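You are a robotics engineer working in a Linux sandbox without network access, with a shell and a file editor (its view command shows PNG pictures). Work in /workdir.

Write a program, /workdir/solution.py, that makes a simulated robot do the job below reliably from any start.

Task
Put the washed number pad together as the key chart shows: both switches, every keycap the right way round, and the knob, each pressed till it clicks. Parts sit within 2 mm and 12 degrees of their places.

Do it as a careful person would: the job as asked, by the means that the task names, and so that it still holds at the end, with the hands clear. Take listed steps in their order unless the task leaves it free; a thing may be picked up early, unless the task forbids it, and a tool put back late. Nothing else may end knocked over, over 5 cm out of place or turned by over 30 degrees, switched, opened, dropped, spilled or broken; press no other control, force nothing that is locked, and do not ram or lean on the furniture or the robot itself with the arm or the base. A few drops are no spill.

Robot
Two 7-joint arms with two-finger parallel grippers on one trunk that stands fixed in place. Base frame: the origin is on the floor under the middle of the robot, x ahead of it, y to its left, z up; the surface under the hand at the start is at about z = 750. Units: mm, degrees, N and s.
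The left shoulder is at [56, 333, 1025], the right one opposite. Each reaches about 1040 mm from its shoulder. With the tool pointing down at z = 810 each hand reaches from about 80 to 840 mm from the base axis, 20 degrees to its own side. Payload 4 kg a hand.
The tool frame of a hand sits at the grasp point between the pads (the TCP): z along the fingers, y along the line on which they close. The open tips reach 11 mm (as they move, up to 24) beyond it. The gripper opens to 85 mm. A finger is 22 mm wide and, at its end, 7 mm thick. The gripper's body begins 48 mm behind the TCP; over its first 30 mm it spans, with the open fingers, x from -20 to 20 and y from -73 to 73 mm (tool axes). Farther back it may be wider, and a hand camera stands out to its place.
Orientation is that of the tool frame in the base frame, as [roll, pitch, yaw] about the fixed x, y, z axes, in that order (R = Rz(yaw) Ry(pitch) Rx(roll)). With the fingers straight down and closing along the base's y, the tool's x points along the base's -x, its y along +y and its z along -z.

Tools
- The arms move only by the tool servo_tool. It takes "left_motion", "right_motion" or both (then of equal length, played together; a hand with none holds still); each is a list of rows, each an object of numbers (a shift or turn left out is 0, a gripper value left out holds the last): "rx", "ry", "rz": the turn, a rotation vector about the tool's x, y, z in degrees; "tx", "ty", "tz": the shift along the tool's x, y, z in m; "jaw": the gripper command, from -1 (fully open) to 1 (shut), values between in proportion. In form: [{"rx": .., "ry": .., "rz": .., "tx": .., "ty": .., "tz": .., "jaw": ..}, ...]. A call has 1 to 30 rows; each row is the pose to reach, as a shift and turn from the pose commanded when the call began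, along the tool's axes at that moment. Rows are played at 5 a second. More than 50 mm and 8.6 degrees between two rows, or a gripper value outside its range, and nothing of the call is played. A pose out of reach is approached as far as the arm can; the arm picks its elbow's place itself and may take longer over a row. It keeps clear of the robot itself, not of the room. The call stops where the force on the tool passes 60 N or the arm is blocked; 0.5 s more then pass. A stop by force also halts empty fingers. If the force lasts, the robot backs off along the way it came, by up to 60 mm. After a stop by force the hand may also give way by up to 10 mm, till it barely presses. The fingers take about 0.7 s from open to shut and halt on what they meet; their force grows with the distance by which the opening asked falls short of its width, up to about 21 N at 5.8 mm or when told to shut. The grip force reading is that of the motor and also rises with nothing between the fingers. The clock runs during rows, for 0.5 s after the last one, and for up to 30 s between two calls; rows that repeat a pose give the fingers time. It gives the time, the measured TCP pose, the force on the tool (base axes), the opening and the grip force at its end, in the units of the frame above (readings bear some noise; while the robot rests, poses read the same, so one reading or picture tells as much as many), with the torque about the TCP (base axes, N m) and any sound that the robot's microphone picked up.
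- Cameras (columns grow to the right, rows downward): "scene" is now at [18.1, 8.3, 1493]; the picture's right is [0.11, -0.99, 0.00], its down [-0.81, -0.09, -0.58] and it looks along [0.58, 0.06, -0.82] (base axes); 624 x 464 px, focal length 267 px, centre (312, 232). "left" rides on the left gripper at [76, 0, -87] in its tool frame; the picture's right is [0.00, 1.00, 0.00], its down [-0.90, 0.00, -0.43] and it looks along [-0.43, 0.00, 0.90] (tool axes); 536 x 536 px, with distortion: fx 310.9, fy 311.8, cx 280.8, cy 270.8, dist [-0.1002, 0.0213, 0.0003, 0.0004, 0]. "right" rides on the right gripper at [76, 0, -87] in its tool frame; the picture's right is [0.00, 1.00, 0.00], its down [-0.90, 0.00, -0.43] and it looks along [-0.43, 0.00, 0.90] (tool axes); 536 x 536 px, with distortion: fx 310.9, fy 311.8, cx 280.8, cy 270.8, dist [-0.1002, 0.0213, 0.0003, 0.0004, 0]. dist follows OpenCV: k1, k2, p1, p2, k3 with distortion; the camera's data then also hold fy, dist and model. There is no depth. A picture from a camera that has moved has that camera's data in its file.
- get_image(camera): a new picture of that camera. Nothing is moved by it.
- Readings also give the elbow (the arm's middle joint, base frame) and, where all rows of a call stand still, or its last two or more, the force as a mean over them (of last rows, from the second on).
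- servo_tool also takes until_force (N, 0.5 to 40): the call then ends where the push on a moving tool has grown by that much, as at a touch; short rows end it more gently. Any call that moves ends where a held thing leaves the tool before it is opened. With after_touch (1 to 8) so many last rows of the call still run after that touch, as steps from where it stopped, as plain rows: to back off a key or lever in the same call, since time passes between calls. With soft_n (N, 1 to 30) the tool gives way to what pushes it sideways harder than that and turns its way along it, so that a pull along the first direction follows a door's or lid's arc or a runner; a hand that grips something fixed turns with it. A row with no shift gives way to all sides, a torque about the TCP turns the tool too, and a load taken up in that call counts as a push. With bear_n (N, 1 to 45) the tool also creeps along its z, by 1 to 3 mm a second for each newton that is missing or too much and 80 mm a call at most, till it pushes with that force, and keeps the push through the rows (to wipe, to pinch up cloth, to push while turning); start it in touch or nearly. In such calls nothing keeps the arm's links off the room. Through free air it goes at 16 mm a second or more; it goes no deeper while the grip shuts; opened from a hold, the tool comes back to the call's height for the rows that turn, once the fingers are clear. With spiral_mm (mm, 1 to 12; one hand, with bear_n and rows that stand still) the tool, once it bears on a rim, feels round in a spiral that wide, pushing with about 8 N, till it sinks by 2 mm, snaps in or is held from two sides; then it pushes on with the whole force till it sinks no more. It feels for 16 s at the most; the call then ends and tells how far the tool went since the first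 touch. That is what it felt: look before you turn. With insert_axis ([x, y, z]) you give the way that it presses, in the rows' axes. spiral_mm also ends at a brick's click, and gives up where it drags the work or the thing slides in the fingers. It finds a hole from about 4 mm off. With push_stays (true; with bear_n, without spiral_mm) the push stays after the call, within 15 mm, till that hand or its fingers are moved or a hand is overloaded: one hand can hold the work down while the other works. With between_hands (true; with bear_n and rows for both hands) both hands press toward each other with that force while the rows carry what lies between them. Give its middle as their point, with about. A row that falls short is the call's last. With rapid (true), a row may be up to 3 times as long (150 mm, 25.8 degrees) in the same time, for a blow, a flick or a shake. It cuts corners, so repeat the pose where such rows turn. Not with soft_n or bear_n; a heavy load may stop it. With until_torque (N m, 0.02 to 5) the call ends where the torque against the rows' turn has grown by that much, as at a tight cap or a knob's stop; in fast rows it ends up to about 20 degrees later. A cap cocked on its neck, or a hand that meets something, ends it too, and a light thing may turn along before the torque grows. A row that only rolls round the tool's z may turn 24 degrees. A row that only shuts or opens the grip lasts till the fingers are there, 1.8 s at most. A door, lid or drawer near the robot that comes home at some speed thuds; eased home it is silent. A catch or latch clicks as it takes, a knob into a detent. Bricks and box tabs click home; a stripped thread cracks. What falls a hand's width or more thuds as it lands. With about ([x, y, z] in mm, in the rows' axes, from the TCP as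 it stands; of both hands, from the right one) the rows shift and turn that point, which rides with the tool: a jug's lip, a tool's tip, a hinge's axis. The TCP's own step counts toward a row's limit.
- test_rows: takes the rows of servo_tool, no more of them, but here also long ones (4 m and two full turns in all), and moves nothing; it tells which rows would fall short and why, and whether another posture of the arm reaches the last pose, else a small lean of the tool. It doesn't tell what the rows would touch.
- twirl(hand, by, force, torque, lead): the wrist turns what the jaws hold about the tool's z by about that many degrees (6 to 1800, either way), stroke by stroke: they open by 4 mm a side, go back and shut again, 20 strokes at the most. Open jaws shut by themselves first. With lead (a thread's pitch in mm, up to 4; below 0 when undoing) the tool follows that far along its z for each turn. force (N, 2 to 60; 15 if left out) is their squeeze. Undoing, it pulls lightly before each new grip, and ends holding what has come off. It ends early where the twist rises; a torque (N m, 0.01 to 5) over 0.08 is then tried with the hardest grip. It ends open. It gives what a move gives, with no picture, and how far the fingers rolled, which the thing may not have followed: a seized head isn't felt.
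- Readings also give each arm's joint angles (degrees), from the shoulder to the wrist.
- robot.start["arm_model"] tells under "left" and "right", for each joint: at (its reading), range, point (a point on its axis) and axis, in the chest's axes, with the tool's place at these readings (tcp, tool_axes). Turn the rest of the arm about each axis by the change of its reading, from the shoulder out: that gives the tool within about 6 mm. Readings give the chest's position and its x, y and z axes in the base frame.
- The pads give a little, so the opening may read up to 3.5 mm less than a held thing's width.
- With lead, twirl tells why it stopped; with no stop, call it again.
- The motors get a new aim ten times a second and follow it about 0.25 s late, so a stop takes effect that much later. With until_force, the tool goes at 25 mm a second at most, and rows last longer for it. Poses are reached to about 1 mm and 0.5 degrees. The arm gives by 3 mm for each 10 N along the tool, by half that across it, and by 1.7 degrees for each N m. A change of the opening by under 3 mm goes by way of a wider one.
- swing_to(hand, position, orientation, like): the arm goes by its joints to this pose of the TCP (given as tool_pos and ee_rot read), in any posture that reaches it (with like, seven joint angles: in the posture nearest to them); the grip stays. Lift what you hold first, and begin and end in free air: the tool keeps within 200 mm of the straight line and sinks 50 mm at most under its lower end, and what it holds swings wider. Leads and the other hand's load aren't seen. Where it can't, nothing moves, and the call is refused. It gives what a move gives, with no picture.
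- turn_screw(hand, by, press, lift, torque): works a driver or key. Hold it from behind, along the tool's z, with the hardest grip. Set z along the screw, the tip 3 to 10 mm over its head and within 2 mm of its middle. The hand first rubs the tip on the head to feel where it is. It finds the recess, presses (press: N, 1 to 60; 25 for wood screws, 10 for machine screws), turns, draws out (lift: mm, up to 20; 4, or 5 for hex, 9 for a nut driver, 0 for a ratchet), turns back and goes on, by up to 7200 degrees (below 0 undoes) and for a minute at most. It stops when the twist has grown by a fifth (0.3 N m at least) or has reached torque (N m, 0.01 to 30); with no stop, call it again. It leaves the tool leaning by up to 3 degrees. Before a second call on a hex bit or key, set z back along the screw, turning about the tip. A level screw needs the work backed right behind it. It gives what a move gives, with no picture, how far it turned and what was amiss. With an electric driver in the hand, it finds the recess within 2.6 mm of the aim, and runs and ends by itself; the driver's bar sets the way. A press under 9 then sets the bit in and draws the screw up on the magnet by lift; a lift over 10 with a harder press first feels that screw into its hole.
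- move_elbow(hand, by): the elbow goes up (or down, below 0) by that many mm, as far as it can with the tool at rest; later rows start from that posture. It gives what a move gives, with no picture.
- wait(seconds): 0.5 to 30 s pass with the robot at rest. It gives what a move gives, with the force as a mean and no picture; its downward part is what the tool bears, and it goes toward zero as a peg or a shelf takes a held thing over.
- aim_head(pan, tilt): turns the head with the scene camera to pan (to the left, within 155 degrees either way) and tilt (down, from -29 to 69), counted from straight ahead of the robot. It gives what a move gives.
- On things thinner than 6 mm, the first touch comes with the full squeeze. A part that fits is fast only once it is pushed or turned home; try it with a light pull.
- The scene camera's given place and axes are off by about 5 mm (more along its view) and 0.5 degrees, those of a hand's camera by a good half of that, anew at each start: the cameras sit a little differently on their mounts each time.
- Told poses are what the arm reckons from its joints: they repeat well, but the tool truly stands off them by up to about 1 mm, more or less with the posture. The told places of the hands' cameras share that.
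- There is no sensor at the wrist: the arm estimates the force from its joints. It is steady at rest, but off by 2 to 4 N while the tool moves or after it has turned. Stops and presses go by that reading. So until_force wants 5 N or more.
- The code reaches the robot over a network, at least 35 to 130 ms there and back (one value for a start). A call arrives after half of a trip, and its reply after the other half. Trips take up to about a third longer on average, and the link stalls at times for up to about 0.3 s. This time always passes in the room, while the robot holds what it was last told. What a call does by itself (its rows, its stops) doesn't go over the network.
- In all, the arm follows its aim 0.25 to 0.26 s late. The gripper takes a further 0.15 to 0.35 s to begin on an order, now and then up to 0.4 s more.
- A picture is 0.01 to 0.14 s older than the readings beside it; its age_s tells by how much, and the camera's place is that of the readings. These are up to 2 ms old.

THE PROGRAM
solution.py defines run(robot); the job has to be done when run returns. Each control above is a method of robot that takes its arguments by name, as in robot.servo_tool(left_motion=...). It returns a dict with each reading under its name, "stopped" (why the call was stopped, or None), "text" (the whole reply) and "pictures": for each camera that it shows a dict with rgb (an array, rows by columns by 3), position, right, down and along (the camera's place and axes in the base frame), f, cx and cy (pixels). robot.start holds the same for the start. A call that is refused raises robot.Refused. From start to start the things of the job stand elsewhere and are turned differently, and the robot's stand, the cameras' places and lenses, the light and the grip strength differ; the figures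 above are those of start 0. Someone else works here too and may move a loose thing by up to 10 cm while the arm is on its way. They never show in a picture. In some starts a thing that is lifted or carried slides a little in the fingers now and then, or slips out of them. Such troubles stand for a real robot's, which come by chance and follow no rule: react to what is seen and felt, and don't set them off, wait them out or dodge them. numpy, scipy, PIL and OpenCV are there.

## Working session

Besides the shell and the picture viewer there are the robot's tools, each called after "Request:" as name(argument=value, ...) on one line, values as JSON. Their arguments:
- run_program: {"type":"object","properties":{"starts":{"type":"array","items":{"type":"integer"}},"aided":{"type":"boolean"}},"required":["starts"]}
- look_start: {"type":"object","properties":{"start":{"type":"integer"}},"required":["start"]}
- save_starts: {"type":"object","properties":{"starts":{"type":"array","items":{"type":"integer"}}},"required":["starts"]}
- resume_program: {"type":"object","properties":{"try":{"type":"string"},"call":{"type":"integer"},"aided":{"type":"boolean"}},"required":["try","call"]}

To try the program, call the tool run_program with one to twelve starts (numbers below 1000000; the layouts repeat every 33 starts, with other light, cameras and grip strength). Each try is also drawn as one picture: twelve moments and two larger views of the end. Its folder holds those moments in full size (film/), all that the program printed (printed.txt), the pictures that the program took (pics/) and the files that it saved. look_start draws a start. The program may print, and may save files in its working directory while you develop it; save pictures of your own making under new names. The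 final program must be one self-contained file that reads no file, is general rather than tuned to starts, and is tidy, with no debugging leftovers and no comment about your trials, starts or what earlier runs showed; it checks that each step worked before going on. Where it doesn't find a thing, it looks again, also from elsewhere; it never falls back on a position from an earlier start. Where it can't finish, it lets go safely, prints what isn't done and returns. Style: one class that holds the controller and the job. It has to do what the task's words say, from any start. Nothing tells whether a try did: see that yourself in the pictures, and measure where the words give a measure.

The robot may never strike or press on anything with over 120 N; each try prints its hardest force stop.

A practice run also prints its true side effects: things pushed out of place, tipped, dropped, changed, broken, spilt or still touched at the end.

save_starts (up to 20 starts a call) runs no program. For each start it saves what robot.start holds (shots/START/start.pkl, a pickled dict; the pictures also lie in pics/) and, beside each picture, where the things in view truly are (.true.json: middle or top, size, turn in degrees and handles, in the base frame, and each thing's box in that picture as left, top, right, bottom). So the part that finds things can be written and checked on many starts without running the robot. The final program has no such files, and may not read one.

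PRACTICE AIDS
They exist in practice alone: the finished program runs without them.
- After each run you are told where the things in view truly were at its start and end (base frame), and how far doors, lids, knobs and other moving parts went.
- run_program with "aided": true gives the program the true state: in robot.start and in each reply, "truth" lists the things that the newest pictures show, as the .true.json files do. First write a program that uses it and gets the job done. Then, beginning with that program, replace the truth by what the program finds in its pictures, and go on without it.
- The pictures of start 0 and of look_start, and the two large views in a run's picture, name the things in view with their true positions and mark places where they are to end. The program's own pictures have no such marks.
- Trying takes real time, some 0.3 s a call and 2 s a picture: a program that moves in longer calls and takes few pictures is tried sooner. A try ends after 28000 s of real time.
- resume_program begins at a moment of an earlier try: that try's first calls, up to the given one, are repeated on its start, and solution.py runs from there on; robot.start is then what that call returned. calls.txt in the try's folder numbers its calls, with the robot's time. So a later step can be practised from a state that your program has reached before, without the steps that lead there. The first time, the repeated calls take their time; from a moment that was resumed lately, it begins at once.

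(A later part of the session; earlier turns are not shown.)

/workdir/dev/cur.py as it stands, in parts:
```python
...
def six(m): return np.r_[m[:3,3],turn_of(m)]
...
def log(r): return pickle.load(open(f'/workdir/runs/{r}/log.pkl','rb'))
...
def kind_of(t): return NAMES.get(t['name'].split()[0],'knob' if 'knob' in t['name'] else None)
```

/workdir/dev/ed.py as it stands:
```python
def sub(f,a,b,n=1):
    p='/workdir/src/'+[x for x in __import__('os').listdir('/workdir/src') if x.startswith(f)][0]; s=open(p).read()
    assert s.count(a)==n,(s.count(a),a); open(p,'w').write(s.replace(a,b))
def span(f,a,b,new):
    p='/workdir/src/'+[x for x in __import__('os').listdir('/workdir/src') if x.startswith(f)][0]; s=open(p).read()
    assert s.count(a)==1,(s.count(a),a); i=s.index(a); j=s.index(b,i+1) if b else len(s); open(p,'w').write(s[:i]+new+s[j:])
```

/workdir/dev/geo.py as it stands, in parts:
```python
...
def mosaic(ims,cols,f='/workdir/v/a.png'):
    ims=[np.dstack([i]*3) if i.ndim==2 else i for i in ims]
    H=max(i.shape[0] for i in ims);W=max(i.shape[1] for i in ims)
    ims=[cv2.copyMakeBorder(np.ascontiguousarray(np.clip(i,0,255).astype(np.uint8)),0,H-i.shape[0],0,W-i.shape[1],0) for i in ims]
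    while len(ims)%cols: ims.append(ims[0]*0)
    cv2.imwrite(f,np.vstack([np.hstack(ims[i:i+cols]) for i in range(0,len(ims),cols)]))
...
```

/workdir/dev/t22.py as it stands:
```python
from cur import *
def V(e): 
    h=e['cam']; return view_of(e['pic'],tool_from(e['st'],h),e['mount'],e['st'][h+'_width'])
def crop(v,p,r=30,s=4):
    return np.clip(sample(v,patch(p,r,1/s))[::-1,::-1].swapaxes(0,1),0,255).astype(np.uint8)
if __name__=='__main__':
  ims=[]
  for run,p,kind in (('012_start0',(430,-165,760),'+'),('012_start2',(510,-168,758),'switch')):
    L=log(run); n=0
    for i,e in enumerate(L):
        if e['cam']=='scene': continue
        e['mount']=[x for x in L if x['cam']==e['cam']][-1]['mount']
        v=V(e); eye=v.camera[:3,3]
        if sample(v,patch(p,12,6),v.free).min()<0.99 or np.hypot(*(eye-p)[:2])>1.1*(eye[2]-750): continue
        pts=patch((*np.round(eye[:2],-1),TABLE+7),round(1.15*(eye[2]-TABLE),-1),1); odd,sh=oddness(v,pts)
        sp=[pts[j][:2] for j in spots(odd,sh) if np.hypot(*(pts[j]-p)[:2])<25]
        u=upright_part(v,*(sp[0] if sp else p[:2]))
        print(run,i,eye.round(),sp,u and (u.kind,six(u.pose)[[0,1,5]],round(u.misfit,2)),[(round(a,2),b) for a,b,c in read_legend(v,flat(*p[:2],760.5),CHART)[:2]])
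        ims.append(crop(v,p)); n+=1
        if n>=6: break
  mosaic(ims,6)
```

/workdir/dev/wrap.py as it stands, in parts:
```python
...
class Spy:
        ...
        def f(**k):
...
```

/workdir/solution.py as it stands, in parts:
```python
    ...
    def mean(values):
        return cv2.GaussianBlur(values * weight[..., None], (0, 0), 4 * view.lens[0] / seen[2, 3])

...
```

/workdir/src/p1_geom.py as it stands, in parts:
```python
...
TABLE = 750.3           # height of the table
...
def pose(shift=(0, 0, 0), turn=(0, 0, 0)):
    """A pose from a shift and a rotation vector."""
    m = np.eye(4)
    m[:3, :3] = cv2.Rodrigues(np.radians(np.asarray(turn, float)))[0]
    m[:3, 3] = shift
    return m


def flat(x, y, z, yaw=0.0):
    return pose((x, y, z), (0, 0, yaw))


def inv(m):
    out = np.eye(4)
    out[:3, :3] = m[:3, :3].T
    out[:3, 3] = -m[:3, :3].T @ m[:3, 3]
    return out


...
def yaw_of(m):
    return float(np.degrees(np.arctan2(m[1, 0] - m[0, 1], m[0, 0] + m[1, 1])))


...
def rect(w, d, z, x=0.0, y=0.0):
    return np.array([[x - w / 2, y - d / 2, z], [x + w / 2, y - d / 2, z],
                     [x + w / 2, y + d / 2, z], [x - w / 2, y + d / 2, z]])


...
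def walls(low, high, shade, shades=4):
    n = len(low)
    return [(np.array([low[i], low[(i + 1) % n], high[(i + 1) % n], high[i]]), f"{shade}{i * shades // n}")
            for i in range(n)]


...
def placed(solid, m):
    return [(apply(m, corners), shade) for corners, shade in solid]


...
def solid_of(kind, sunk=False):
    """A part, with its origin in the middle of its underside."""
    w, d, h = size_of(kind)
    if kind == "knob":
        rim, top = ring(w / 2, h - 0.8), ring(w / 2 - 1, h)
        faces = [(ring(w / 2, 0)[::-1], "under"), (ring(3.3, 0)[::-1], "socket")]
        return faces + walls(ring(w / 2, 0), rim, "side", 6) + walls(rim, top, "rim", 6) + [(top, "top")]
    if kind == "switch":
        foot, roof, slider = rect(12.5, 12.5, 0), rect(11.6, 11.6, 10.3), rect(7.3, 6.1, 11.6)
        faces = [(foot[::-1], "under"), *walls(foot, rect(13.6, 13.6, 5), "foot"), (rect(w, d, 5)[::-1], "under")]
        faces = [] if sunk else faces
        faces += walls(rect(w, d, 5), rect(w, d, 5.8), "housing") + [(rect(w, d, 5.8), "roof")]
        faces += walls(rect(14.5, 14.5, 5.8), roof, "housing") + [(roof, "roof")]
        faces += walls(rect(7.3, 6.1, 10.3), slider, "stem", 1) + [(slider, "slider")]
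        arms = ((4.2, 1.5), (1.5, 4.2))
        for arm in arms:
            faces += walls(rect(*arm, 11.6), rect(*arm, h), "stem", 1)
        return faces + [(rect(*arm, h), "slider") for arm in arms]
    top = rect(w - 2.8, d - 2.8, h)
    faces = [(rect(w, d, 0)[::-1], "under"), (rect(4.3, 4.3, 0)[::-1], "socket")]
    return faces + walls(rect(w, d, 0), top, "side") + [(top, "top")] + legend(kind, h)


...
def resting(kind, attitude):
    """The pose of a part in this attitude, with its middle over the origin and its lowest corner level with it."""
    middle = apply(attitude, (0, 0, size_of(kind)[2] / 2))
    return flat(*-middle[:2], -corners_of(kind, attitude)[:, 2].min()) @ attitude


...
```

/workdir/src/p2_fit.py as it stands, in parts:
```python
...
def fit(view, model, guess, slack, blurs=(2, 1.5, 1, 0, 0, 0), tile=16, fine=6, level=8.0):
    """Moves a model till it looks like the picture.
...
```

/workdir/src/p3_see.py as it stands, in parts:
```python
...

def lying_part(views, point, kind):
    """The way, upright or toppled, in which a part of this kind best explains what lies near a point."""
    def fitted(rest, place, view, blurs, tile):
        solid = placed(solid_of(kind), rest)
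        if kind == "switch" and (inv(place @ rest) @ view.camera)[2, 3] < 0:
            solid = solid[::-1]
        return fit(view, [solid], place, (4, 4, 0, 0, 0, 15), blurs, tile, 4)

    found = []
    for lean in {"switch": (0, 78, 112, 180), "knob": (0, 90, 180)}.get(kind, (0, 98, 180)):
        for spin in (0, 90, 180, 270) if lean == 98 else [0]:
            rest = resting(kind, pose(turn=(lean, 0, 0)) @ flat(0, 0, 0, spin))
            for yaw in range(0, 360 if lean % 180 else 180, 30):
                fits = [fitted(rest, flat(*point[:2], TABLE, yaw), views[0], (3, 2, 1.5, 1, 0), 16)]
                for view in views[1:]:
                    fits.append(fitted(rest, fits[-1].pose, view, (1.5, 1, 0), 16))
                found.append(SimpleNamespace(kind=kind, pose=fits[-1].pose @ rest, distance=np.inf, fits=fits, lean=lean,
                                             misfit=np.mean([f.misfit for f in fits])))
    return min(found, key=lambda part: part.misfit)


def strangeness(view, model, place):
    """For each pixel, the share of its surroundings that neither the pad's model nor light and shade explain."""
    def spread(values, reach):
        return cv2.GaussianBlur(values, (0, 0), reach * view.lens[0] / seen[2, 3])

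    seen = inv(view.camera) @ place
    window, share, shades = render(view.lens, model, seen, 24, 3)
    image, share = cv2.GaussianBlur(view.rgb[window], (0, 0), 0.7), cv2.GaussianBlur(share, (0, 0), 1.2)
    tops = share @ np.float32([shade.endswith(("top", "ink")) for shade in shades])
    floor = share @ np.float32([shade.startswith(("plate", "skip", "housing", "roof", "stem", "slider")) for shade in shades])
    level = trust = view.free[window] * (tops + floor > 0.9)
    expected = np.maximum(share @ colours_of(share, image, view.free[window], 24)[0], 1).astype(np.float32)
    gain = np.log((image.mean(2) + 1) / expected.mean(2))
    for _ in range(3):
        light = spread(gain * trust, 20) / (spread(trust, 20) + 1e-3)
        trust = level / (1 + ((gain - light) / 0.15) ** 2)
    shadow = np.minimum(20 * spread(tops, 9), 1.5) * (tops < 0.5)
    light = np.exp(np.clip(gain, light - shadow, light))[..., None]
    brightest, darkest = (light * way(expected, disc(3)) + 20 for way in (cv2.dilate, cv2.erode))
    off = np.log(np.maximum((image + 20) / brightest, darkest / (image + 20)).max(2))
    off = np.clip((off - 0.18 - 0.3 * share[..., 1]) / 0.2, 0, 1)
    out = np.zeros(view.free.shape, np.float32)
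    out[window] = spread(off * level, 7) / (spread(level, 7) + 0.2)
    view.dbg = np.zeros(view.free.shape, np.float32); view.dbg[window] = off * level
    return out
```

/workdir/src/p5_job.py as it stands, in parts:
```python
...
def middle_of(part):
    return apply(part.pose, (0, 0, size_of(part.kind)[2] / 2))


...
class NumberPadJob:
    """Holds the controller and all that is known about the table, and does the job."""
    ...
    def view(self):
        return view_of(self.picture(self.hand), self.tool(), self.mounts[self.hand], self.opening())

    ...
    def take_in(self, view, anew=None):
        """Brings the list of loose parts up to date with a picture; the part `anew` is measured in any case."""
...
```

View /workdir/v/a.png

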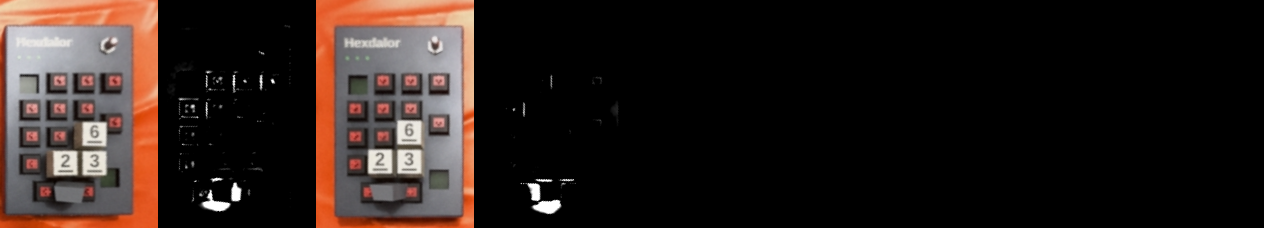

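```bash
cd /workdir/dev; python3 - <<'E'
from ed import *
sub('p1','''        foot, roof, slider = rect(12.5, 12.5, 0), rect(11.6, 11.6, 10.3), rect(7.3, 6.1, 11.6)
        faces = [(foot[::-1], "under"), *walls(foot, rect(13.6, 13.6, 5), "foot"), (rect(w, d, 5)[::-1], "under")]
        faces = [] if sunk else faces
''','''        sole, foot = rect(Q[0], Q[0], 0), rect(Q[1], Q[1], Q[2])
        roof, slider = rect(11.6, 11.6, 10.3), rect(7.3, 6.1, 11.6)
        faces = [] if sunk else [(sole[::-1], "under"), *walls(sole, foot, "chamfer"),
                                 *walls(foot, rect(Q[1], Q[1], 5), "foot"), (rect(w, d, 5)[::-1], "flange")]
''')
E
cat > t40.py <<'E'
import t22,cur
from t22 import *
C=[c for c in pickle.load(open('lying.pkl','rb')) if c['kind']=='switch' and c['truth'] and c['truth']['tilt']]
cur.Q=[11.2,13.6,2]
def fitted(rest, place, view, blurs):
    solid = placed(solid_of('switch'), rest)
    if (inv(place @ rest) @ view.camera)[2, 3] < 0: solid = solid[::-1]
    return fit(view, [solid], place, (4, 4, 0, 0, 0, 15), blurs, 16, 4)
D=[]
for c in C:
    rest=resting('switch',pose(turn=(c['truth']['tilt'],0,0)))
    for e in c['e']:
        v=V(e); f=min((fitted(rest,flat(*c['truth']['centre'][:2],TABLE,y),v,(2,1.5,1,0)) for y in range(0,360,20)),key=lambda f:f.misfit); D.append((rest,f.pose,v)); print(c['truth']['tilt'],round(yaw_of(f.pose)),round(f.misfit,2),end='; ')
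R=[]
for q in product((10,10.8,11.6,12.4),(13,13.6,14),(1.2,2,2.8)):
    cur.Q=q; solid_of.cache_clear(); R.append((round(float(np.mean([fitted(*d,(1,0,0)).misfit for d in D])),3),q))
print(sorted(R)[:6])
E
python3 t40.py
```

```text
112 137 0.07; 112 138 0.14; 112 -67 0.11; 112 -66 0.1; 68 -176 0.24; 68 -177 0.18; 90 -178 0.15; 90 -178 0.2; 68 -8 0.17; 68 -6 0.19; 68 -86 0.18; 68 -85 0.19; 112 -84 0.2; 112 -87 0.17; 68 -86 0.18; 68 -86 0.17; 135 -169 0.15; 135 -175 0.26; [(0.136, (11.6, 14, 2.8)), (0.137, (11.6, 13.6, 2.8)), (0.138, (10.8, 14, 2.8)), (0.139, (10.8, 13.6, 2)), (0.139, (10.8, 13.6, 2.8)), (0.139, (11.6, 13.6, 2))]
```

```bash
cd /workdir/dev; python3 - <<'E'
from ed import *
sub('p1','rect(Q[0], Q[0], 0), rect(Q[1], Q[1], Q[2])','rect(11.2, 11.2, 0), rect(13.8, 13.8, 2.6)')
sub('p1','rect(Q[1], Q[1], 5)','rect(13.8, 13.8, 5)')
span('p3','def lying_part(','def strangeness(','''def lying_part(views, point, kind):
    """The way, upright or toppled, in which a part of this kind best explains what lies near a point."""
    def fitted(rest, place, view, blurs):
        solid = placed(solid_of(kind), rest)
        if kind == "switch" and (inv(place @ rest) @ view.camera)[2, 3] < 5:
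            solid = solid[::-1]
        if kind == "knob" and abs(rest[2, 2]) < 0.5:
            solid = [(corners, shade + str(i) * ("side" in shade)) for i, (corners, shade) in enumerate(solid)]
        return fit(view, [solid], place, (4, 4, 0, 0, 0, 15), blurs, TILE, 4)

    found = []
    for lean in {"switch": (0, 68, 90, 112, 135), "knob": (0, 90, 180)}.get(kind, (0, 98, 180)):
        for spin, yaw in product((0, 90, 180, 270) if lean == 98 else [0], range(0, 360, 30)):
            rest = resting(kind, pose(turn=(lean, 0, 0)) @ flat(0, 0, 0, spin))
            fits = [fitted(rest, flat(*point[:2], TABLE, yaw), views[0], (3, 2, 1.5, 1))]
            for view in views[::-1]:
                fits.append(fitted(rest, fits[-1].pose, view, (1, 0)))
            found.append(SimpleNamespace(kind=kind, pose=fits[-1].pose @ rest, distance=np.inf, fits=fits, lean=lean,
                                         misfit=np.mean([f.misfit for f in fits[1:]])))
    DBG[:] = found
    return min(found, key=lambda part: part.misfit)


''')
E
cat > t41.py <<'E'
from t22 import *
import os
rng=np.random.default_rng(0); F=[]
for d in sorted(glob.glob('/workdir/runs/019_*')):
    L=pickle.load(open(d+'/log.pkl','rb')); T=np.array([t['centre'][:2] for e in L for t in e['truth'] or [] if kind_of(t)]); n=0
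    for i in rng.permutation(np.arange(9,len(L))):
        e=L[i]
        if e['cam']=='scene' or 'face' in e or 'guess' in e: continue
        job=NumberPadJob(SimpleNamespace(start={})); job.pad=e['pad']; job.chart=e['chart']; job.take_in(V(e))
        for p in job.loose:
            if p.kind is None and p.distance<330 and np.linalg.norm(T-p.pose[:2,3],axis=1).min()>25:
                F.append(dict(name=d[-2:]+':'+e['tag'],e=[{a:e[a] for a in('pic','cam','st','mount')}],spot=middle_of(p),d=p.distance)); n+=1; break
        if n>=5: break
pickle.dump(F,open('false.pkl','wb')); print(len(F))
E
time python3 t41.py; cat > t42.py <<'E'
import cur
from t22 import *
from multiprocessing import Pool
cv2.setNumThreads(1); cur.DBG=[]; cur.TILE=int(sys.argv[1])
C=[c for c in pickle.load(open('lying.pkl','rb')) if c['truth'] or c['kind'] in('knob','0')]
F=[dict(c,kind=k,truth=None) for i,c in enumerate(pickle.load(open('false.pkl','rb'))) for k in [('8','*','switch','knob','+')[i%5]]]
def work(n):
    c=(C+F)[n]; t0=time.time(); q=lying_part([V(e) for e in c['e']],c['spot'],c['kind'])
    o=min(f.misfit for f in cur.DBG if f.pose[:3,2]@q.pose[:3,2]<0.6)
    return c['name'],c['kind'],c['truth'] and c['truth']['tilt'],q.lean,q.misfit,o,time.time()-t0
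if __name__=='__main__':
    with Pool(2) as P: R=P.map(work,range(len(C+F)))
    print(*[f'{r[1]}:{r[2]}>{r[3]} {r[4]:.2f}/{r[5]:.2f}' for r in R[:len(C)]],sep=' | '); print(np.mean([r[6] for r in R]))
    o=sorted(zip(R[len(C):],F),key=lambda x:x[0][4]); print(*[f'{r[1]}>{r[3]} {r[4]:.2f}' for r,c in o[:20]],sep=' | ')
    mosaic([crop(V(c['e'][0]),c['spot'],24,2.5)[...,::-1] for r,c in o[:20]],10)
E
python3 t42.py 16
```

```text
48
8:98>98 0.34/0.62 | /:98>98 0.49/0.61 | knob:None>90 0.16/0.16 | knob:None>180 0.20/0.35 | knob:None>90 0.22/0.23 | switch:112>112 0.17/0.23 | switch:0>0 0.39/0.62 | *:98>98 0.41/0.56 | 4:98>98 0.35/0.52 | 4:98>98 0.27/0.48 | Num:98>98 0.22/0.55 | switch:112>112 0.09/0.26 | switch:0>0 0.33/0.54 | switch:68>68 0.32/0.40 | switch:90>90 0.23/0.44 | knob:None>90 0.16/0.16 | knob:None>180 0.13/0.37 | knob:None>90 0.15/0.18 | knob:None>0 0.17/0.21 | -:98>98 0.30/0.49 | switch:68>135 0.30/0.40 | switch:68>68 0.20/0.37 | switch:0>0 0.33/0.60 | knob:None>90 0.29/0.32 | knob:None>0 0.18/0.25 | 8:98>98 0.15/0.49 | 0:None>180 0.30/0.48 | switch:112>112 0.13/0.32 | switch:0>0 0.28/0.57 | +:98>98 0.21/0.62 | +:98>98 0.14/0.56 | knob:None>90 0.19/0.20 | knob:None>0 0.12/0.20 | -:98>98 0.39/0.52 | 7:98>98 0.23/0.60 | switch:68>68 0.23/0.27 | switch:0>0 0.29/0.66 | switch:135>135 0.21/0.39 | *:98>0 0.64/0.67
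0.8071302463268412
8>180 0.07 | switch>0 0.15 | knob>90 0.25 | knob>90 0.28 | 8>98 0.33 | switch>112 0.35 | +>98 0.35 | 8>0 0.35 | switch>68 0.36 | *>0 0.37 | knob>90 0.39 | knob>90 0.42 | knob>90 0.42 | knob>90 0.43 | +>0 0.46 | *>0 0.49 | 8>98 0.50 | *>98 0.52 | 8>98 0.52 | *>0 0.52
real	0m32.148s
user	0m57.069s
sys	0m1.033s
```

View /workdir/v/a.png

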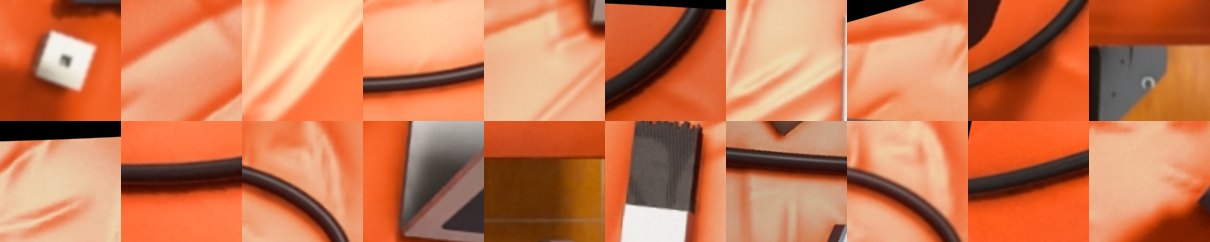

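```bash
cd /workdir/dev; cat > t43.py <<'E'
import cur
from t22 import *
cur.DBG=[]; cur.TILE=16
C=[c for c in pickle.load(open('lying.pkl','rb')) if c['truth'] or c['kind'] in('knob','0')]
ims=[]
for n in (0,1,7,20,38):
    c=C[n]; q=lying_part([V(e) for e in c['e']],c['spot'],c['kind']); print(c['name'],c['truth']['centre'],c['spot'],[six(f.pose)[[0,1,5]] for f in q.fits])
    for f in q.fits[1:]:
        ims+=[cv2.resize(np.clip(x,0,255).astype(np.uint8)[...,::-1],(140,140)) for x in f.dbg[:2]]
mosaic(ims,8)
E
python3 t43.py
```

```text
0:42 [509.0, 246.0, 758.0] [509.  248.  755.4] [array([509.22, 247.66,  14.73]), array([509.63, 246.89,  11.26]), array([509.15, 247.04,   6.35])]
0:79 [530.0, 207.0, 758.0] [529.  208.  755.4] [array([528.88, 207.95,   3.14]), array([529.45, 206.8 ,  -0.53]), array([529.2 , 207.53,   2.59])]
0:341 [477.0, 130.0, 758.0] [476.  131.  755.4] [array([476.35, 130.71, -86.5 ]), array([477.15, 129.2 , -86.97]), array([476.96, 130.11, -85.74])]
8:219 [599.0, -38.0, 758.0] [599.  -35.  755.4] [array([599.61, -35.07, 174.54]), array([599.44, -35.28, 173.83]), array([599.58, -35.31, 172.75])]
14:270 [718.0, 239.0, 758.0] [717.  240.  755.4] [array([717.35, 239.77, -62.85]), array([717.41, 239.87, -64.3 ]), array([717.55, 239.57, -64.78])]
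```

View /workdir/v/a.png

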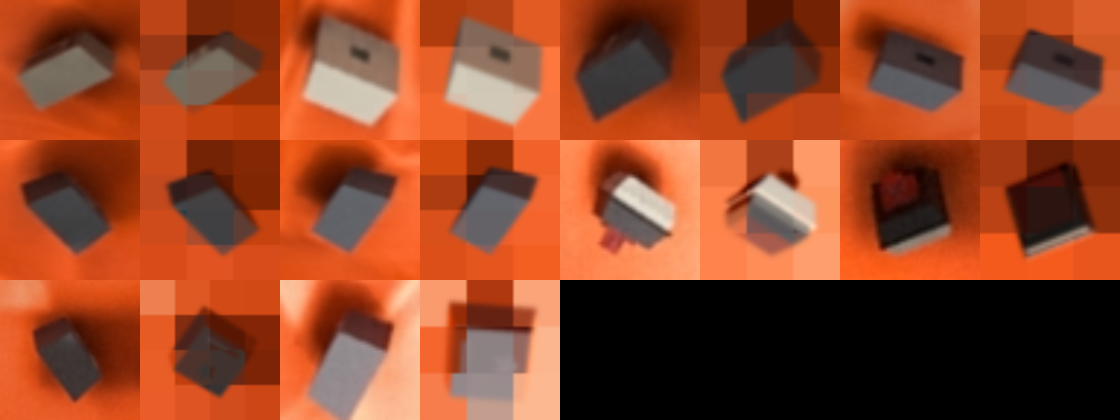

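```bash
cd /workdir; ls; wc -l src/*.py; cat build.sh; cat src/p1*.py
```

```text
build.sh
dev
pics
runs
shots
solution.py
src
src_bak1
start0
v
  239 src/p1_geom.py
  125 src/p2_fit.py
  287 src/p3_see.py
   69 src/p4_arm.py
  638 src/p5_job.py
    4 src/p9_run.py
 1362 total
#!/bin/bash
cd /workdir; cat src/p[0-9]*.py dev/wrap.py $1 > solution.py; python3 -m pyflakes solution.py 2>/dev/null | grep -v redefinition; python3 -c "import solution"
"""Puts the number pad together: two switches, seventeen keycaps, one knob.

Lengths are in mm, angles in degrees, and poses are 4 x 4 matrices in the base frame.
"""
from functools import lru_cache
from itertools import product
from types import SimpleNamespace

import cv2
import numpy as np
from scipy.ndimage import map_coordinates, maximum_filter1d
from scipy.optimize import minimize
from scipy.spatial.transform import Rotation

TABLE = 750.3           # height of the table
PLATE = 15.8            # height of the pad's plate over the table
PAD_SIZE = (92.0, 136.0)
PITCH = 19.05
CHART_SIZE = (240.0, 260.0)
CHART_SLOPE = 60.0

# The key chart: column and row of each key, counted from the back left.
CHART = {"Num": (0, 0), "/": (1, 0), "*": (2, 0), "-": (3, 0),
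         "7": (0, 1), "8": (1, 1), "9": (2, 1), "+": (3, 1.5),
         "4": (0, 2), "5": (1, 2), "6": (2, 2),
         "1": (0, 3), "2": (1, 3), "3": (2, 3), "Enter": (3, 3.5),
         "0": (0.5, 4), ".": (2, 4)}
PALE_KEYS = set("0123456789.")
# Places on the plate, in the pad's frame: x to its right, y to its back.
SITES = {key: ((col - 1.5) * PITCH, 25.4 - row * PITCH) for key, (col, row) in CHART.items()}
SITES["knob"] = (26.5, 52.1)

# The legends as pen strokes: pen width, then the strokes' points in tenths of a mm.
LEGENDS = {
    "0": (1.2, "0,52 -17,43 -22,14 -16,-14 0,-21 15,-13 21,14 17,42 0,52"),
    "1": (1.2, "-19,41 3,51 3,-20|-20,-20 24,-21"),
    "2": (1.2, "-21,38 -10,50 10,50 20,39 16,22 -14,-4 -23,-19 23,-20"),
    "3": (1.2, "-22,40 -9,51 11,49 20,37 8,18 -5,16|4,18 18,4 21,-7 10,-18 -11,-19 -24,-8"),
    "4": (1.2, "13,-22 14,52 4,49 -29,-3 27,-3"),
    "5": (1.2, "19,52 -18,52 -20,18 2,24 17,19 23,0 14,-16 -6,-20 -22,-9"),
    "6": (1.2, "18,43 9,50 -5,51 -19,41 -23,15 -17,-12 -6,-20 9,-19 19,-9 20,12 9,21 -4,20 -20,14"),
    "7": (1.2, "-24,51 23,50 -1,9 -9,-21"),
    "8": (1.2, "-6,17 -19,29 -18,45 0,52 18,45 19,30 7,17 -8,18 -22,3 -19,-15 0,-22 19,-15 22,3 7,18"),
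    "9": (1.2, "-19,-12 -10,-19 5,-19 17,-9 21,15 16,42 6,50 -10,50 -21,40 -21,19 -10,10 3,11 19,18"),
    ".": (1.4, "0,3 -5,1 -7,-4 -5,-10 0,-12 5,-10 7,-4 5,1 0,3 0,-4"),
    "/": (1.4, "7,53 -7,-22"),
    "-": (1.4, "-23,17 23,17|-23,12 23,12"),
    "+": (1.6, "-30,21 30,21|0,51 0,-9"),
    "*": (1.3, "0,51 0,30|-17,38 0,31 17,38|-12,17 0,33 12,17"),
    "Num": (0.7, "-57,-4 -56,32 -31,-5 -30,30|-16,22 -16,-2 4,-2 3,22|19,-4 18,20 54,20 54,-4|36,18 36,-4"),
    "Enter": (0.8, "-36,25 -57,26 -56,-2 -37,-3|-55,11 -40,11|-23,-4 -24,17 -6,17 -6,-3|7,25 9,-5"
                   "|35,-4 24,-1 20,16 34,18 37,9 22,5|50,-3 48,17 57,17"),
}


# ---------------------------------------------------------------- poses

def pose(shift=(0, 0, 0), turn=(0, 0, 0)):
    """A pose from a shift and a rotation vector."""
    m = np.eye(4)
    m[:3, :3] = cv2.Rodrigues(np.radians(np.asarray(turn, float)))[0]
    m[:3, 3] = shift
    return m


def flat(x, y, z, yaw=0.0):
    return pose((x, y, z), (0, 0, yaw))


def inv(m):
    out = np.eye(4)
    out[:3, :3] = m[:3, :3].T
    out[:3, 3] = -m[:3, :3].T @ m[:3, 3]
    return out


def apply(m, points):
    return np.asarray(points, float) @ m[:3, :3].T + m[:3, 3]


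def turn_of(m):
    return Rotation.from_matrix(m[:3, :3]).as_rotvec(degrees=True)


def yaw_of(m):
    return float(np.degrees(np.arctan2(m[1, 0] - m[0, 1], m[0, 0] + m[1, 1])))


def lean_of(m):
    return float(np.degrees(np.arccos(np.clip(m[2, 2], -1, 1))))


def wrap(angle, period=360.0):
    return (angle + period / 2) % period - period / 2


def raised(m, dz):
    return pose((0, 0, dz)) @ m


def apart(a, b):
    """Level distance between two poses."""
    return float(np.hypot(*(a[:2, 3] - b[:2, 3])))


def alike(a, b, distance, angle):
    return np.linalg.norm((a - b)[:3, 3]) < distance and np.linalg.norm(turn_of(inv(a) @ b)) < angle


DOWN = np.diag([-1.0, 1.0, -1.0, 1.0])     # fingers down, hand camera toward -x


def hand_pose(x, y, z, yaw=0.0, tilt=0.0):
    """Fingers down; yaw is the way the hand camera faces, and tilt leans the fingers that way."""
    return flat(x, y, z, yaw) @ DOWN @ pose(turn=(0, -tilt, 0))


# ---------------------------------------------------------------- shapes
# A solid is a list of faces, (corners, shade), in the order of painting. Faces of one shade
# have one colour, which is taken from the picture. A model is a list of solids.

def rect(w, d, z, x=0.0, y=0.0):
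    return np.array([[x - w / 2, y - d / 2, z], [x + w / 2, y - d / 2, z],
                     [x + w / 2, y + d / 2, z], [x - w / 2, y + d / 2, z]])


def ring(r, z, n=24, x=0.0, y=0.0):
    a = (np.arange(n) + 0.5) * 2 * np.pi / n
    return np.stack([x + r * np.cos(a), y + r * np.sin(a), np.full(n, z)], 1)


def walls(low, high, shade, shades=4):
    n = len(low)
    return [(np.array([low[i], low[(i + 1) % n], high[(i + 1) % n], high[i]]), f"{shade}{i * shades // n}")
            for i in range(n)]


def subdivided(corners, step=12.0):
    """Long edges need points in between, as the lens bends them."""
    return np.vstack([np.linspace(a, b, int(np.linalg.norm(b - a) // step) + 1, endpoint=False)
                      for a, b in zip(corners, np.roll(corners, -1, 0))])


def placed(solid, m):
    return [(apply(m, corners), shade) for corners, shade in solid]


def size_of(kind):
    if kind == "switch":
        return 15.2, 15.2, 15.1
    if kind == "knob":
        return 19.2, 19.2, 15.5
    return 18.1 + PITCH * (kind == "0"), 18.1 + PITCH * (kind in ("+", "Enter")), 10.2


@lru_cache(maxsize=None)
def legend(key, z):
    width, strokes = LEGENDS[key]
    ink = np.zeros((321, 321), np.uint8)
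    for stroke in strokes.split("|"):
        points = np.array([p.split(",") for p in stroke.split()], np.int32)
        cv2.polylines(ink, [points * 2 + 160], False, 1, int(width * 20) - 2)
    outlines, nesting = cv2.findContours(ink, cv2.RETR_CCOMP, cv2.CHAIN_APPROX_NONE)
    faces = [(rect(9.7, 1.15, z, 0, -5.2), "ink")]
    for outline, (_, _, _, parent) in sorted(zip(outlines, nesting[0]), key=lambda o: o[1][3]):
        outline = cv2.approxPolyDP(outline, 1.5, True)
        if cv2.contourArea(outline, True) < 0:
            outline = outline[::-1]
        faces.append((np.c_[(outline[:, 0] - 160) / 20, np.full(len(outline), z)], "ink" if parent < 0 else "top"))
    return faces


@lru_cache(maxsize=None)
def solid_of(kind, sunk=False):
    """A part, with its origin in the middle of its underside."""
    w, d, h = size_of(kind)
    if kind == "knob":
        rim, top = ring(w / 2, h - 0.8), ring(w / 2 - 1, h)
        faces = [(ring(w / 2, 0)[::-1], "under"), (ring(3.3, 0)[::-1], "socket")]
        return faces + walls(ring(w / 2, 0), rim, "side", 6) + walls(rim, top, "rim", 6) + [(top, "top")]
    if kind == "switch":
        sole, foot = rect(11.2, 11.2, 0), rect(13.8, 13.8, 2.6)
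        roof, slider = rect(11.6, 11.6, 10.3), rect(7.3, 6.1, 11.6)
        faces = [] if sunk else [(sole[::-1], "under"), *walls(sole, foot, "chamfer"),
                                 *walls(foot, rect(13.8, 13.8, 5), "foot"), (rect(w, d, 5)[::-1], "flange")]
        faces += walls(rect(w, d, 5), rect(w, d, 5.8), "housing") + [(rect(w, d, 5.8), "roof")]
        faces += walls(rect(14.5, 14.5, 5.8), roof, "housing") + [(roof, "roof")]
        faces += walls(rect(7.3, 6.1, 10.3), slider, "stem", 1) + [(slider, "slider")]
        arms = ((4.2, 1.5), (1.5, 4.2))
        for arm in arms:
            faces += walls(rect(*arm, 11.6), rect(*arm, h), "stem", 1)
        return faces + [(rect(*arm, h), "slider") for arm in arms]
    top = rect(w - 2.8, d - 2.8, h)
    faces = [(rect(w, d, 0)[::-1], "under"), (rect(4.3, 4.3, 0)[::-1], "socket")]
    return faces + walls(rect(w, d, 0), top, "side") + [(top, "top")] + legend(kind, h)


def corners_of(kind, place):
    return apply(place, np.vstack([corners for corners, _ in solid_of(kind)]))


def resting(kind, attitude):
    """The pose of a part in this attitude, with its middle over the origin and its lowest corner level with it."""
    middle = apply(attitude, (0, 0, size_of(kind)[2] / 2))
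    return flat(*-middle[:2], -corners_of(kind, attitude)[:, 2].min()) @ attitude


@lru_cache(maxsize=None)
def case_solid():
    """The pad's case, with its origin in the middle of the plate."""
    w, d = PAD_SIZE[0] - 0.6, PAD_SIZE[1] - 0.8
    edge, top = rect(w, d, -1), rect(w - 2, d - 2, 0)
    faces = walls(rect(w, d, -PLATE), edge, "case", 2) + walls(edge, top, "bevel", 1) + [(top, "plate")]
    faces = [(subdivided(corners), shade) for corners, shade in faces]
    faces += [(rect(13.9, 13.9, 0, *SITES[key]), "hole") for key in CHART]
    faces += [(ring(1.2, 0, 12, x, 44), "lamp") for x in (-36, -29, -22)]
    return faces + [(rect(43, 10, 0, -18, 54.5), "skip")]


@lru_cache(maxsize=None)
def shaft_solid():
    nut, tip = ring(5.5, 1, 6), ring(2.95, 10, 16)
    faces = walls(ring(5.5, 0, 6), nut, "nut", 1) + [(nut, "nut")] + walls(ring(2.95, 1, 16), tip, "shaft", 2)
    return placed(faces + [(tip, "shaft")], flat(*SITES["knob"], 0))


@lru_cache(maxsize=None)
def chart_solid():
    """The key chart on its stand, with its origin in the middle of its lower edge."""
    w, h = CHART_SIZE
    faces = [(rect(w, h, 0, 0, h / 2), "paper"), (rect(141, 217, 0, -36, 120), "panel"),
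             (rect(87, 118, 0, -51, 84), "digits"), (ring(15, 0, 12, 4, 200), "paper")]
    return placed(faces, pose(turn=(CHART_SLOPE, 0, 0)))


def tip_of(opening):
    """How far the fingertips reach beyond the TCP."""
    return np.sqrt(57.15 ** 2 - (opening / 2 - 5.8) ** 2) - 32.75
```

```bash
cd /workdir; cat src/p2*.py
```

```text
# ---------------------------------------------------------------- fitting models to pictures

def lens_of(picture):
    return (picture["f"], picture.get("fy", picture["f"]), picture["cx"], picture["cy"],
            *picture.get("dist", np.zeros(5))[:4], *picture["rgb"].shape[:2])


def camera_of(picture):
    m = np.eye(4)
    u, _, v = np.linalg.svd(np.array([picture["right"], picture["down"], picture["along"]]).T)
    m[:3, :3], m[:3, 3] = u @ v, picture["position"]
    return m


def pixels(lens, points):
    """Where points, given in the camera's frame, show in its picture."""
    fx, fy, cx, cy, k1, k2, p1, p2 = lens[:8]
    depth = np.maximum(points[..., 2], 1.0)
    x, y = np.clip(points[..., 0] / depth, -3, 3), np.clip(points[..., 1] / depth, -3, 3)
    r = x * x + y * y
    k = 1 + k1 * r + k2 * r * r
    return np.stack([(x * k + 2 * p1 * x * y + p2 * (r + 2 * x * x)) * fx + cx,
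                     (y * k + 2 * p2 * x * y + p1 * (r + 2 * y * y)) * fy + cy], -1)


@lru_cache(maxsize=None)
def rays(lens):
    fx, fy, cx, cy, *dist, rows, cols = lens
    grid = np.dstack(np.meshgrid(np.arange(cols), np.arange(rows))).astype(float).reshape(-1, 1, 2)
    matrix = np.array([[fx, 0, cx], [0, fy, cy], [0, 0, 1]])
    plane = cv2.undistortPointsIter(grid, matrix, np.array(dist), None, None, (3, 20, 1e-9))
    return np.dstack([plane.reshape(rows, cols, 2), np.ones((rows, cols))]).astype(np.float32)


def sample(view, points, image=None):
    """The picture's values at a grid of points in the base frame."""
    at = pixels(view.lens, apply(inv(view.camera), points)).astype(np.float32)
    return cv2.remap(view.rgb if image is None else image, at[..., 0], at[..., 1], cv2.INTER_LINEAR)


def render(lens, model, seen, tile, fine):
    """Paints a model at the pose `seen` in the camera's frame.

    Gives the window of the picture, each shade's share of its pixels, and the shades' names.
    """
    eye = inv(seen)[:2, 3]
    order = model[:1] + sorted(model[1:], key=lambda s: -np.hypot(*(s[-1][0].mean(0)[:2] - eye)))
    faces = [face for solid in order for face in solid]
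    at = pixels(lens, apply(seen, np.vstack([corners for corners, _ in faces])))
    full = np.array(lens[:7:-1])
    low, high = np.clip(at.min(0) - 5, 0, full - 1).astype(int), np.clip(at.max(0) + 6, 0, full).astype(int)
    w, h = np.clip(-((low - high) // tile), 1, full // tile) * tile
    low = np.clip((low + high - (w, h)) // 2, 0, full - (w, h))
    at = np.round(((at - low + 0.5) * fine - 0.5) * 16).astype(np.int32)
    canvas, shades, first = np.zeros((h * fine, w * fine), np.uint8), {"ground": 0, "skip": 1}, 0
    for corners, shade in faces:
        outline = at[first:first + len(corners)]
        first += len(corners)
        if cv2.contourArea(outline, True) < 0:
            cv2.fillPoly(canvas, [outline], shades.setdefault(shade, len(shades)), cv2.LINE_8, 4)
    n = len(shades)
    bins = np.arange(h * w, dtype=np.int32).reshape(h, 1, w, 1) * n + canvas.reshape(h, fine, w, fine)
    share = np.bincount(bins.ravel(), minlength=h * w * n).reshape(h, w, n).astype(np.float32) / fine ** 2
    return np.s_[low[1]:low[1] + h, low[0]:low[0] + w], share, list(shades)


def tiled(image, tile):
    h, w = image.shape[:2]
    return image.reshape(h // tile, tile, w // tile, tile, -1).swapaxes(1, 2).reshape(h * w // tile ** 2, tile ** 2, -1)


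def coloured(share, colours, tile):
    h, w = share.shape[:2]
    return (tiled(share, tile) @ colours).reshape(h // tile, w // tile, tile, tile, 3).swapaxes(1, 2).reshape(h, w, 3)


def colours_of(share, image, weight, tile):
    """The colour of each shade, overall and tile by tile, so that shadows do no harm."""
    a = tiled(share, tile)
    weighted = (a * tiled(weight, tile)).swapaxes(1, 2)
    normal, moment, eye = weighted @ a, weighted @ tiled(image, tile), np.eye(a.shape[2])
    overall = np.linalg.solve(normal.sum(0) + 0.1 * eye, moment.sum(0) + 0.1 * image.mean((0, 1)))
    return overall, np.linalg.solve(normal + 0.5 * eye, moment + 0.5 * overall).astype(np.float32)


def fit(view, model, guess, slack, blurs=(2, 1.5, 1, 0, 0, 0), tile=16, fine=6, level=8.0):
    """Moves a model till it looks like the picture.

    slack: how far the guess may be off, along and about its own axes. level: the height in the
    model at which most of its edges are. Gives the pose, the shades' colours, the share of the
    model that is in view, and the misfit: the share of the picture's edges left unexplained.
    """
    step, prior = np.zeros(6), 1 / np.square(np.maximum(slack, 1e-3))
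    for blur in blurs:
        seen = inv(view.camera) @ guess @ pose(step[:3], step[3:])
        window, share, shades = render(view.lens, model, seen, tile, fine)
        image = cv2.GaussianBlur(view.rgb[window], (0, 0), blur) if blur else view.rgb[window]
        share = cv2.GaussianBlur(share, (0, 0), np.hypot(blur, 0.8))
        free = view.free[window] * np.clip(1 - 10 * share[..., 1], 0, 1)
        error = image - coloured(share, colours_of(share, image, free, tile)[1], tile)
        weight = free / (1 + cv2.GaussianBlur((error ** 2).mean(2) * free, (0, 0), 1.5) / 18 ** 2)
        overall, colours = colours_of(share, image, weight, tile)
        error = image - coloured(share, colours, tile)
        ray, eye = rays(view.lens)[window], inv(seen)[:3, 3]
        way = ray @ seen[:3, :3]
        middle = apply(seen, (0, 0, level))[2]
        depth = np.clip((level - eye[2]) / np.minimum(way[..., 2:], -0.01), middle - 60, middle + 60)
        if seen[2, 2] > -0.4:
            depth[:] = middle
        point, slope = eye + way * depth, 0
        for axis in (0, 1):
            flow = (seen[axis, :3] - ray[..., axis:axis + 1] * seen[2, :3]) * view.lens[axis] / np.maximum(depth, 20)
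            flow = np.dstack([flow, np.radians(np.cross(point, flow))]).astype(np.float32)
            slope = slope - coloured(np.gradient(share, axis=1 - axis), colours, tile)[..., None] * flow[:, :, None]
        weighted = (slope * weight[..., None, None]).reshape(-1, 6).T.astype(float) / 30 ** 2
        step += np.linalg.solve(weighted @ slope.reshape(-1, 6) + np.diag(prior), weighted @ error.ravel() - prior * step)
    body = 1 - share[..., 0]
    near = cv2.dilate(body, np.ones((5, 5))) * free
    plain = image - coloured(share[..., :1] * 0 + 1, colours_of(share[..., :1] * 0 + 1, image, near, tile)[1], tile)
    misfit = ((error ** 2).sum(2) * near).sum() / (((plain ** 2).sum(2) * near).sum() + 1e-6) if near.sum() > 20 else 1.0
    return SimpleNamespace(pose=guess @ pose(step[:3], step[3:]), misfit=float(misfit), colours=dict(zip(shades, overall)),
                           shown=float((body * view.free[window]).sum() / (body.sum() + 1e-6)),
                           dbg=(image, image - error, free))
```

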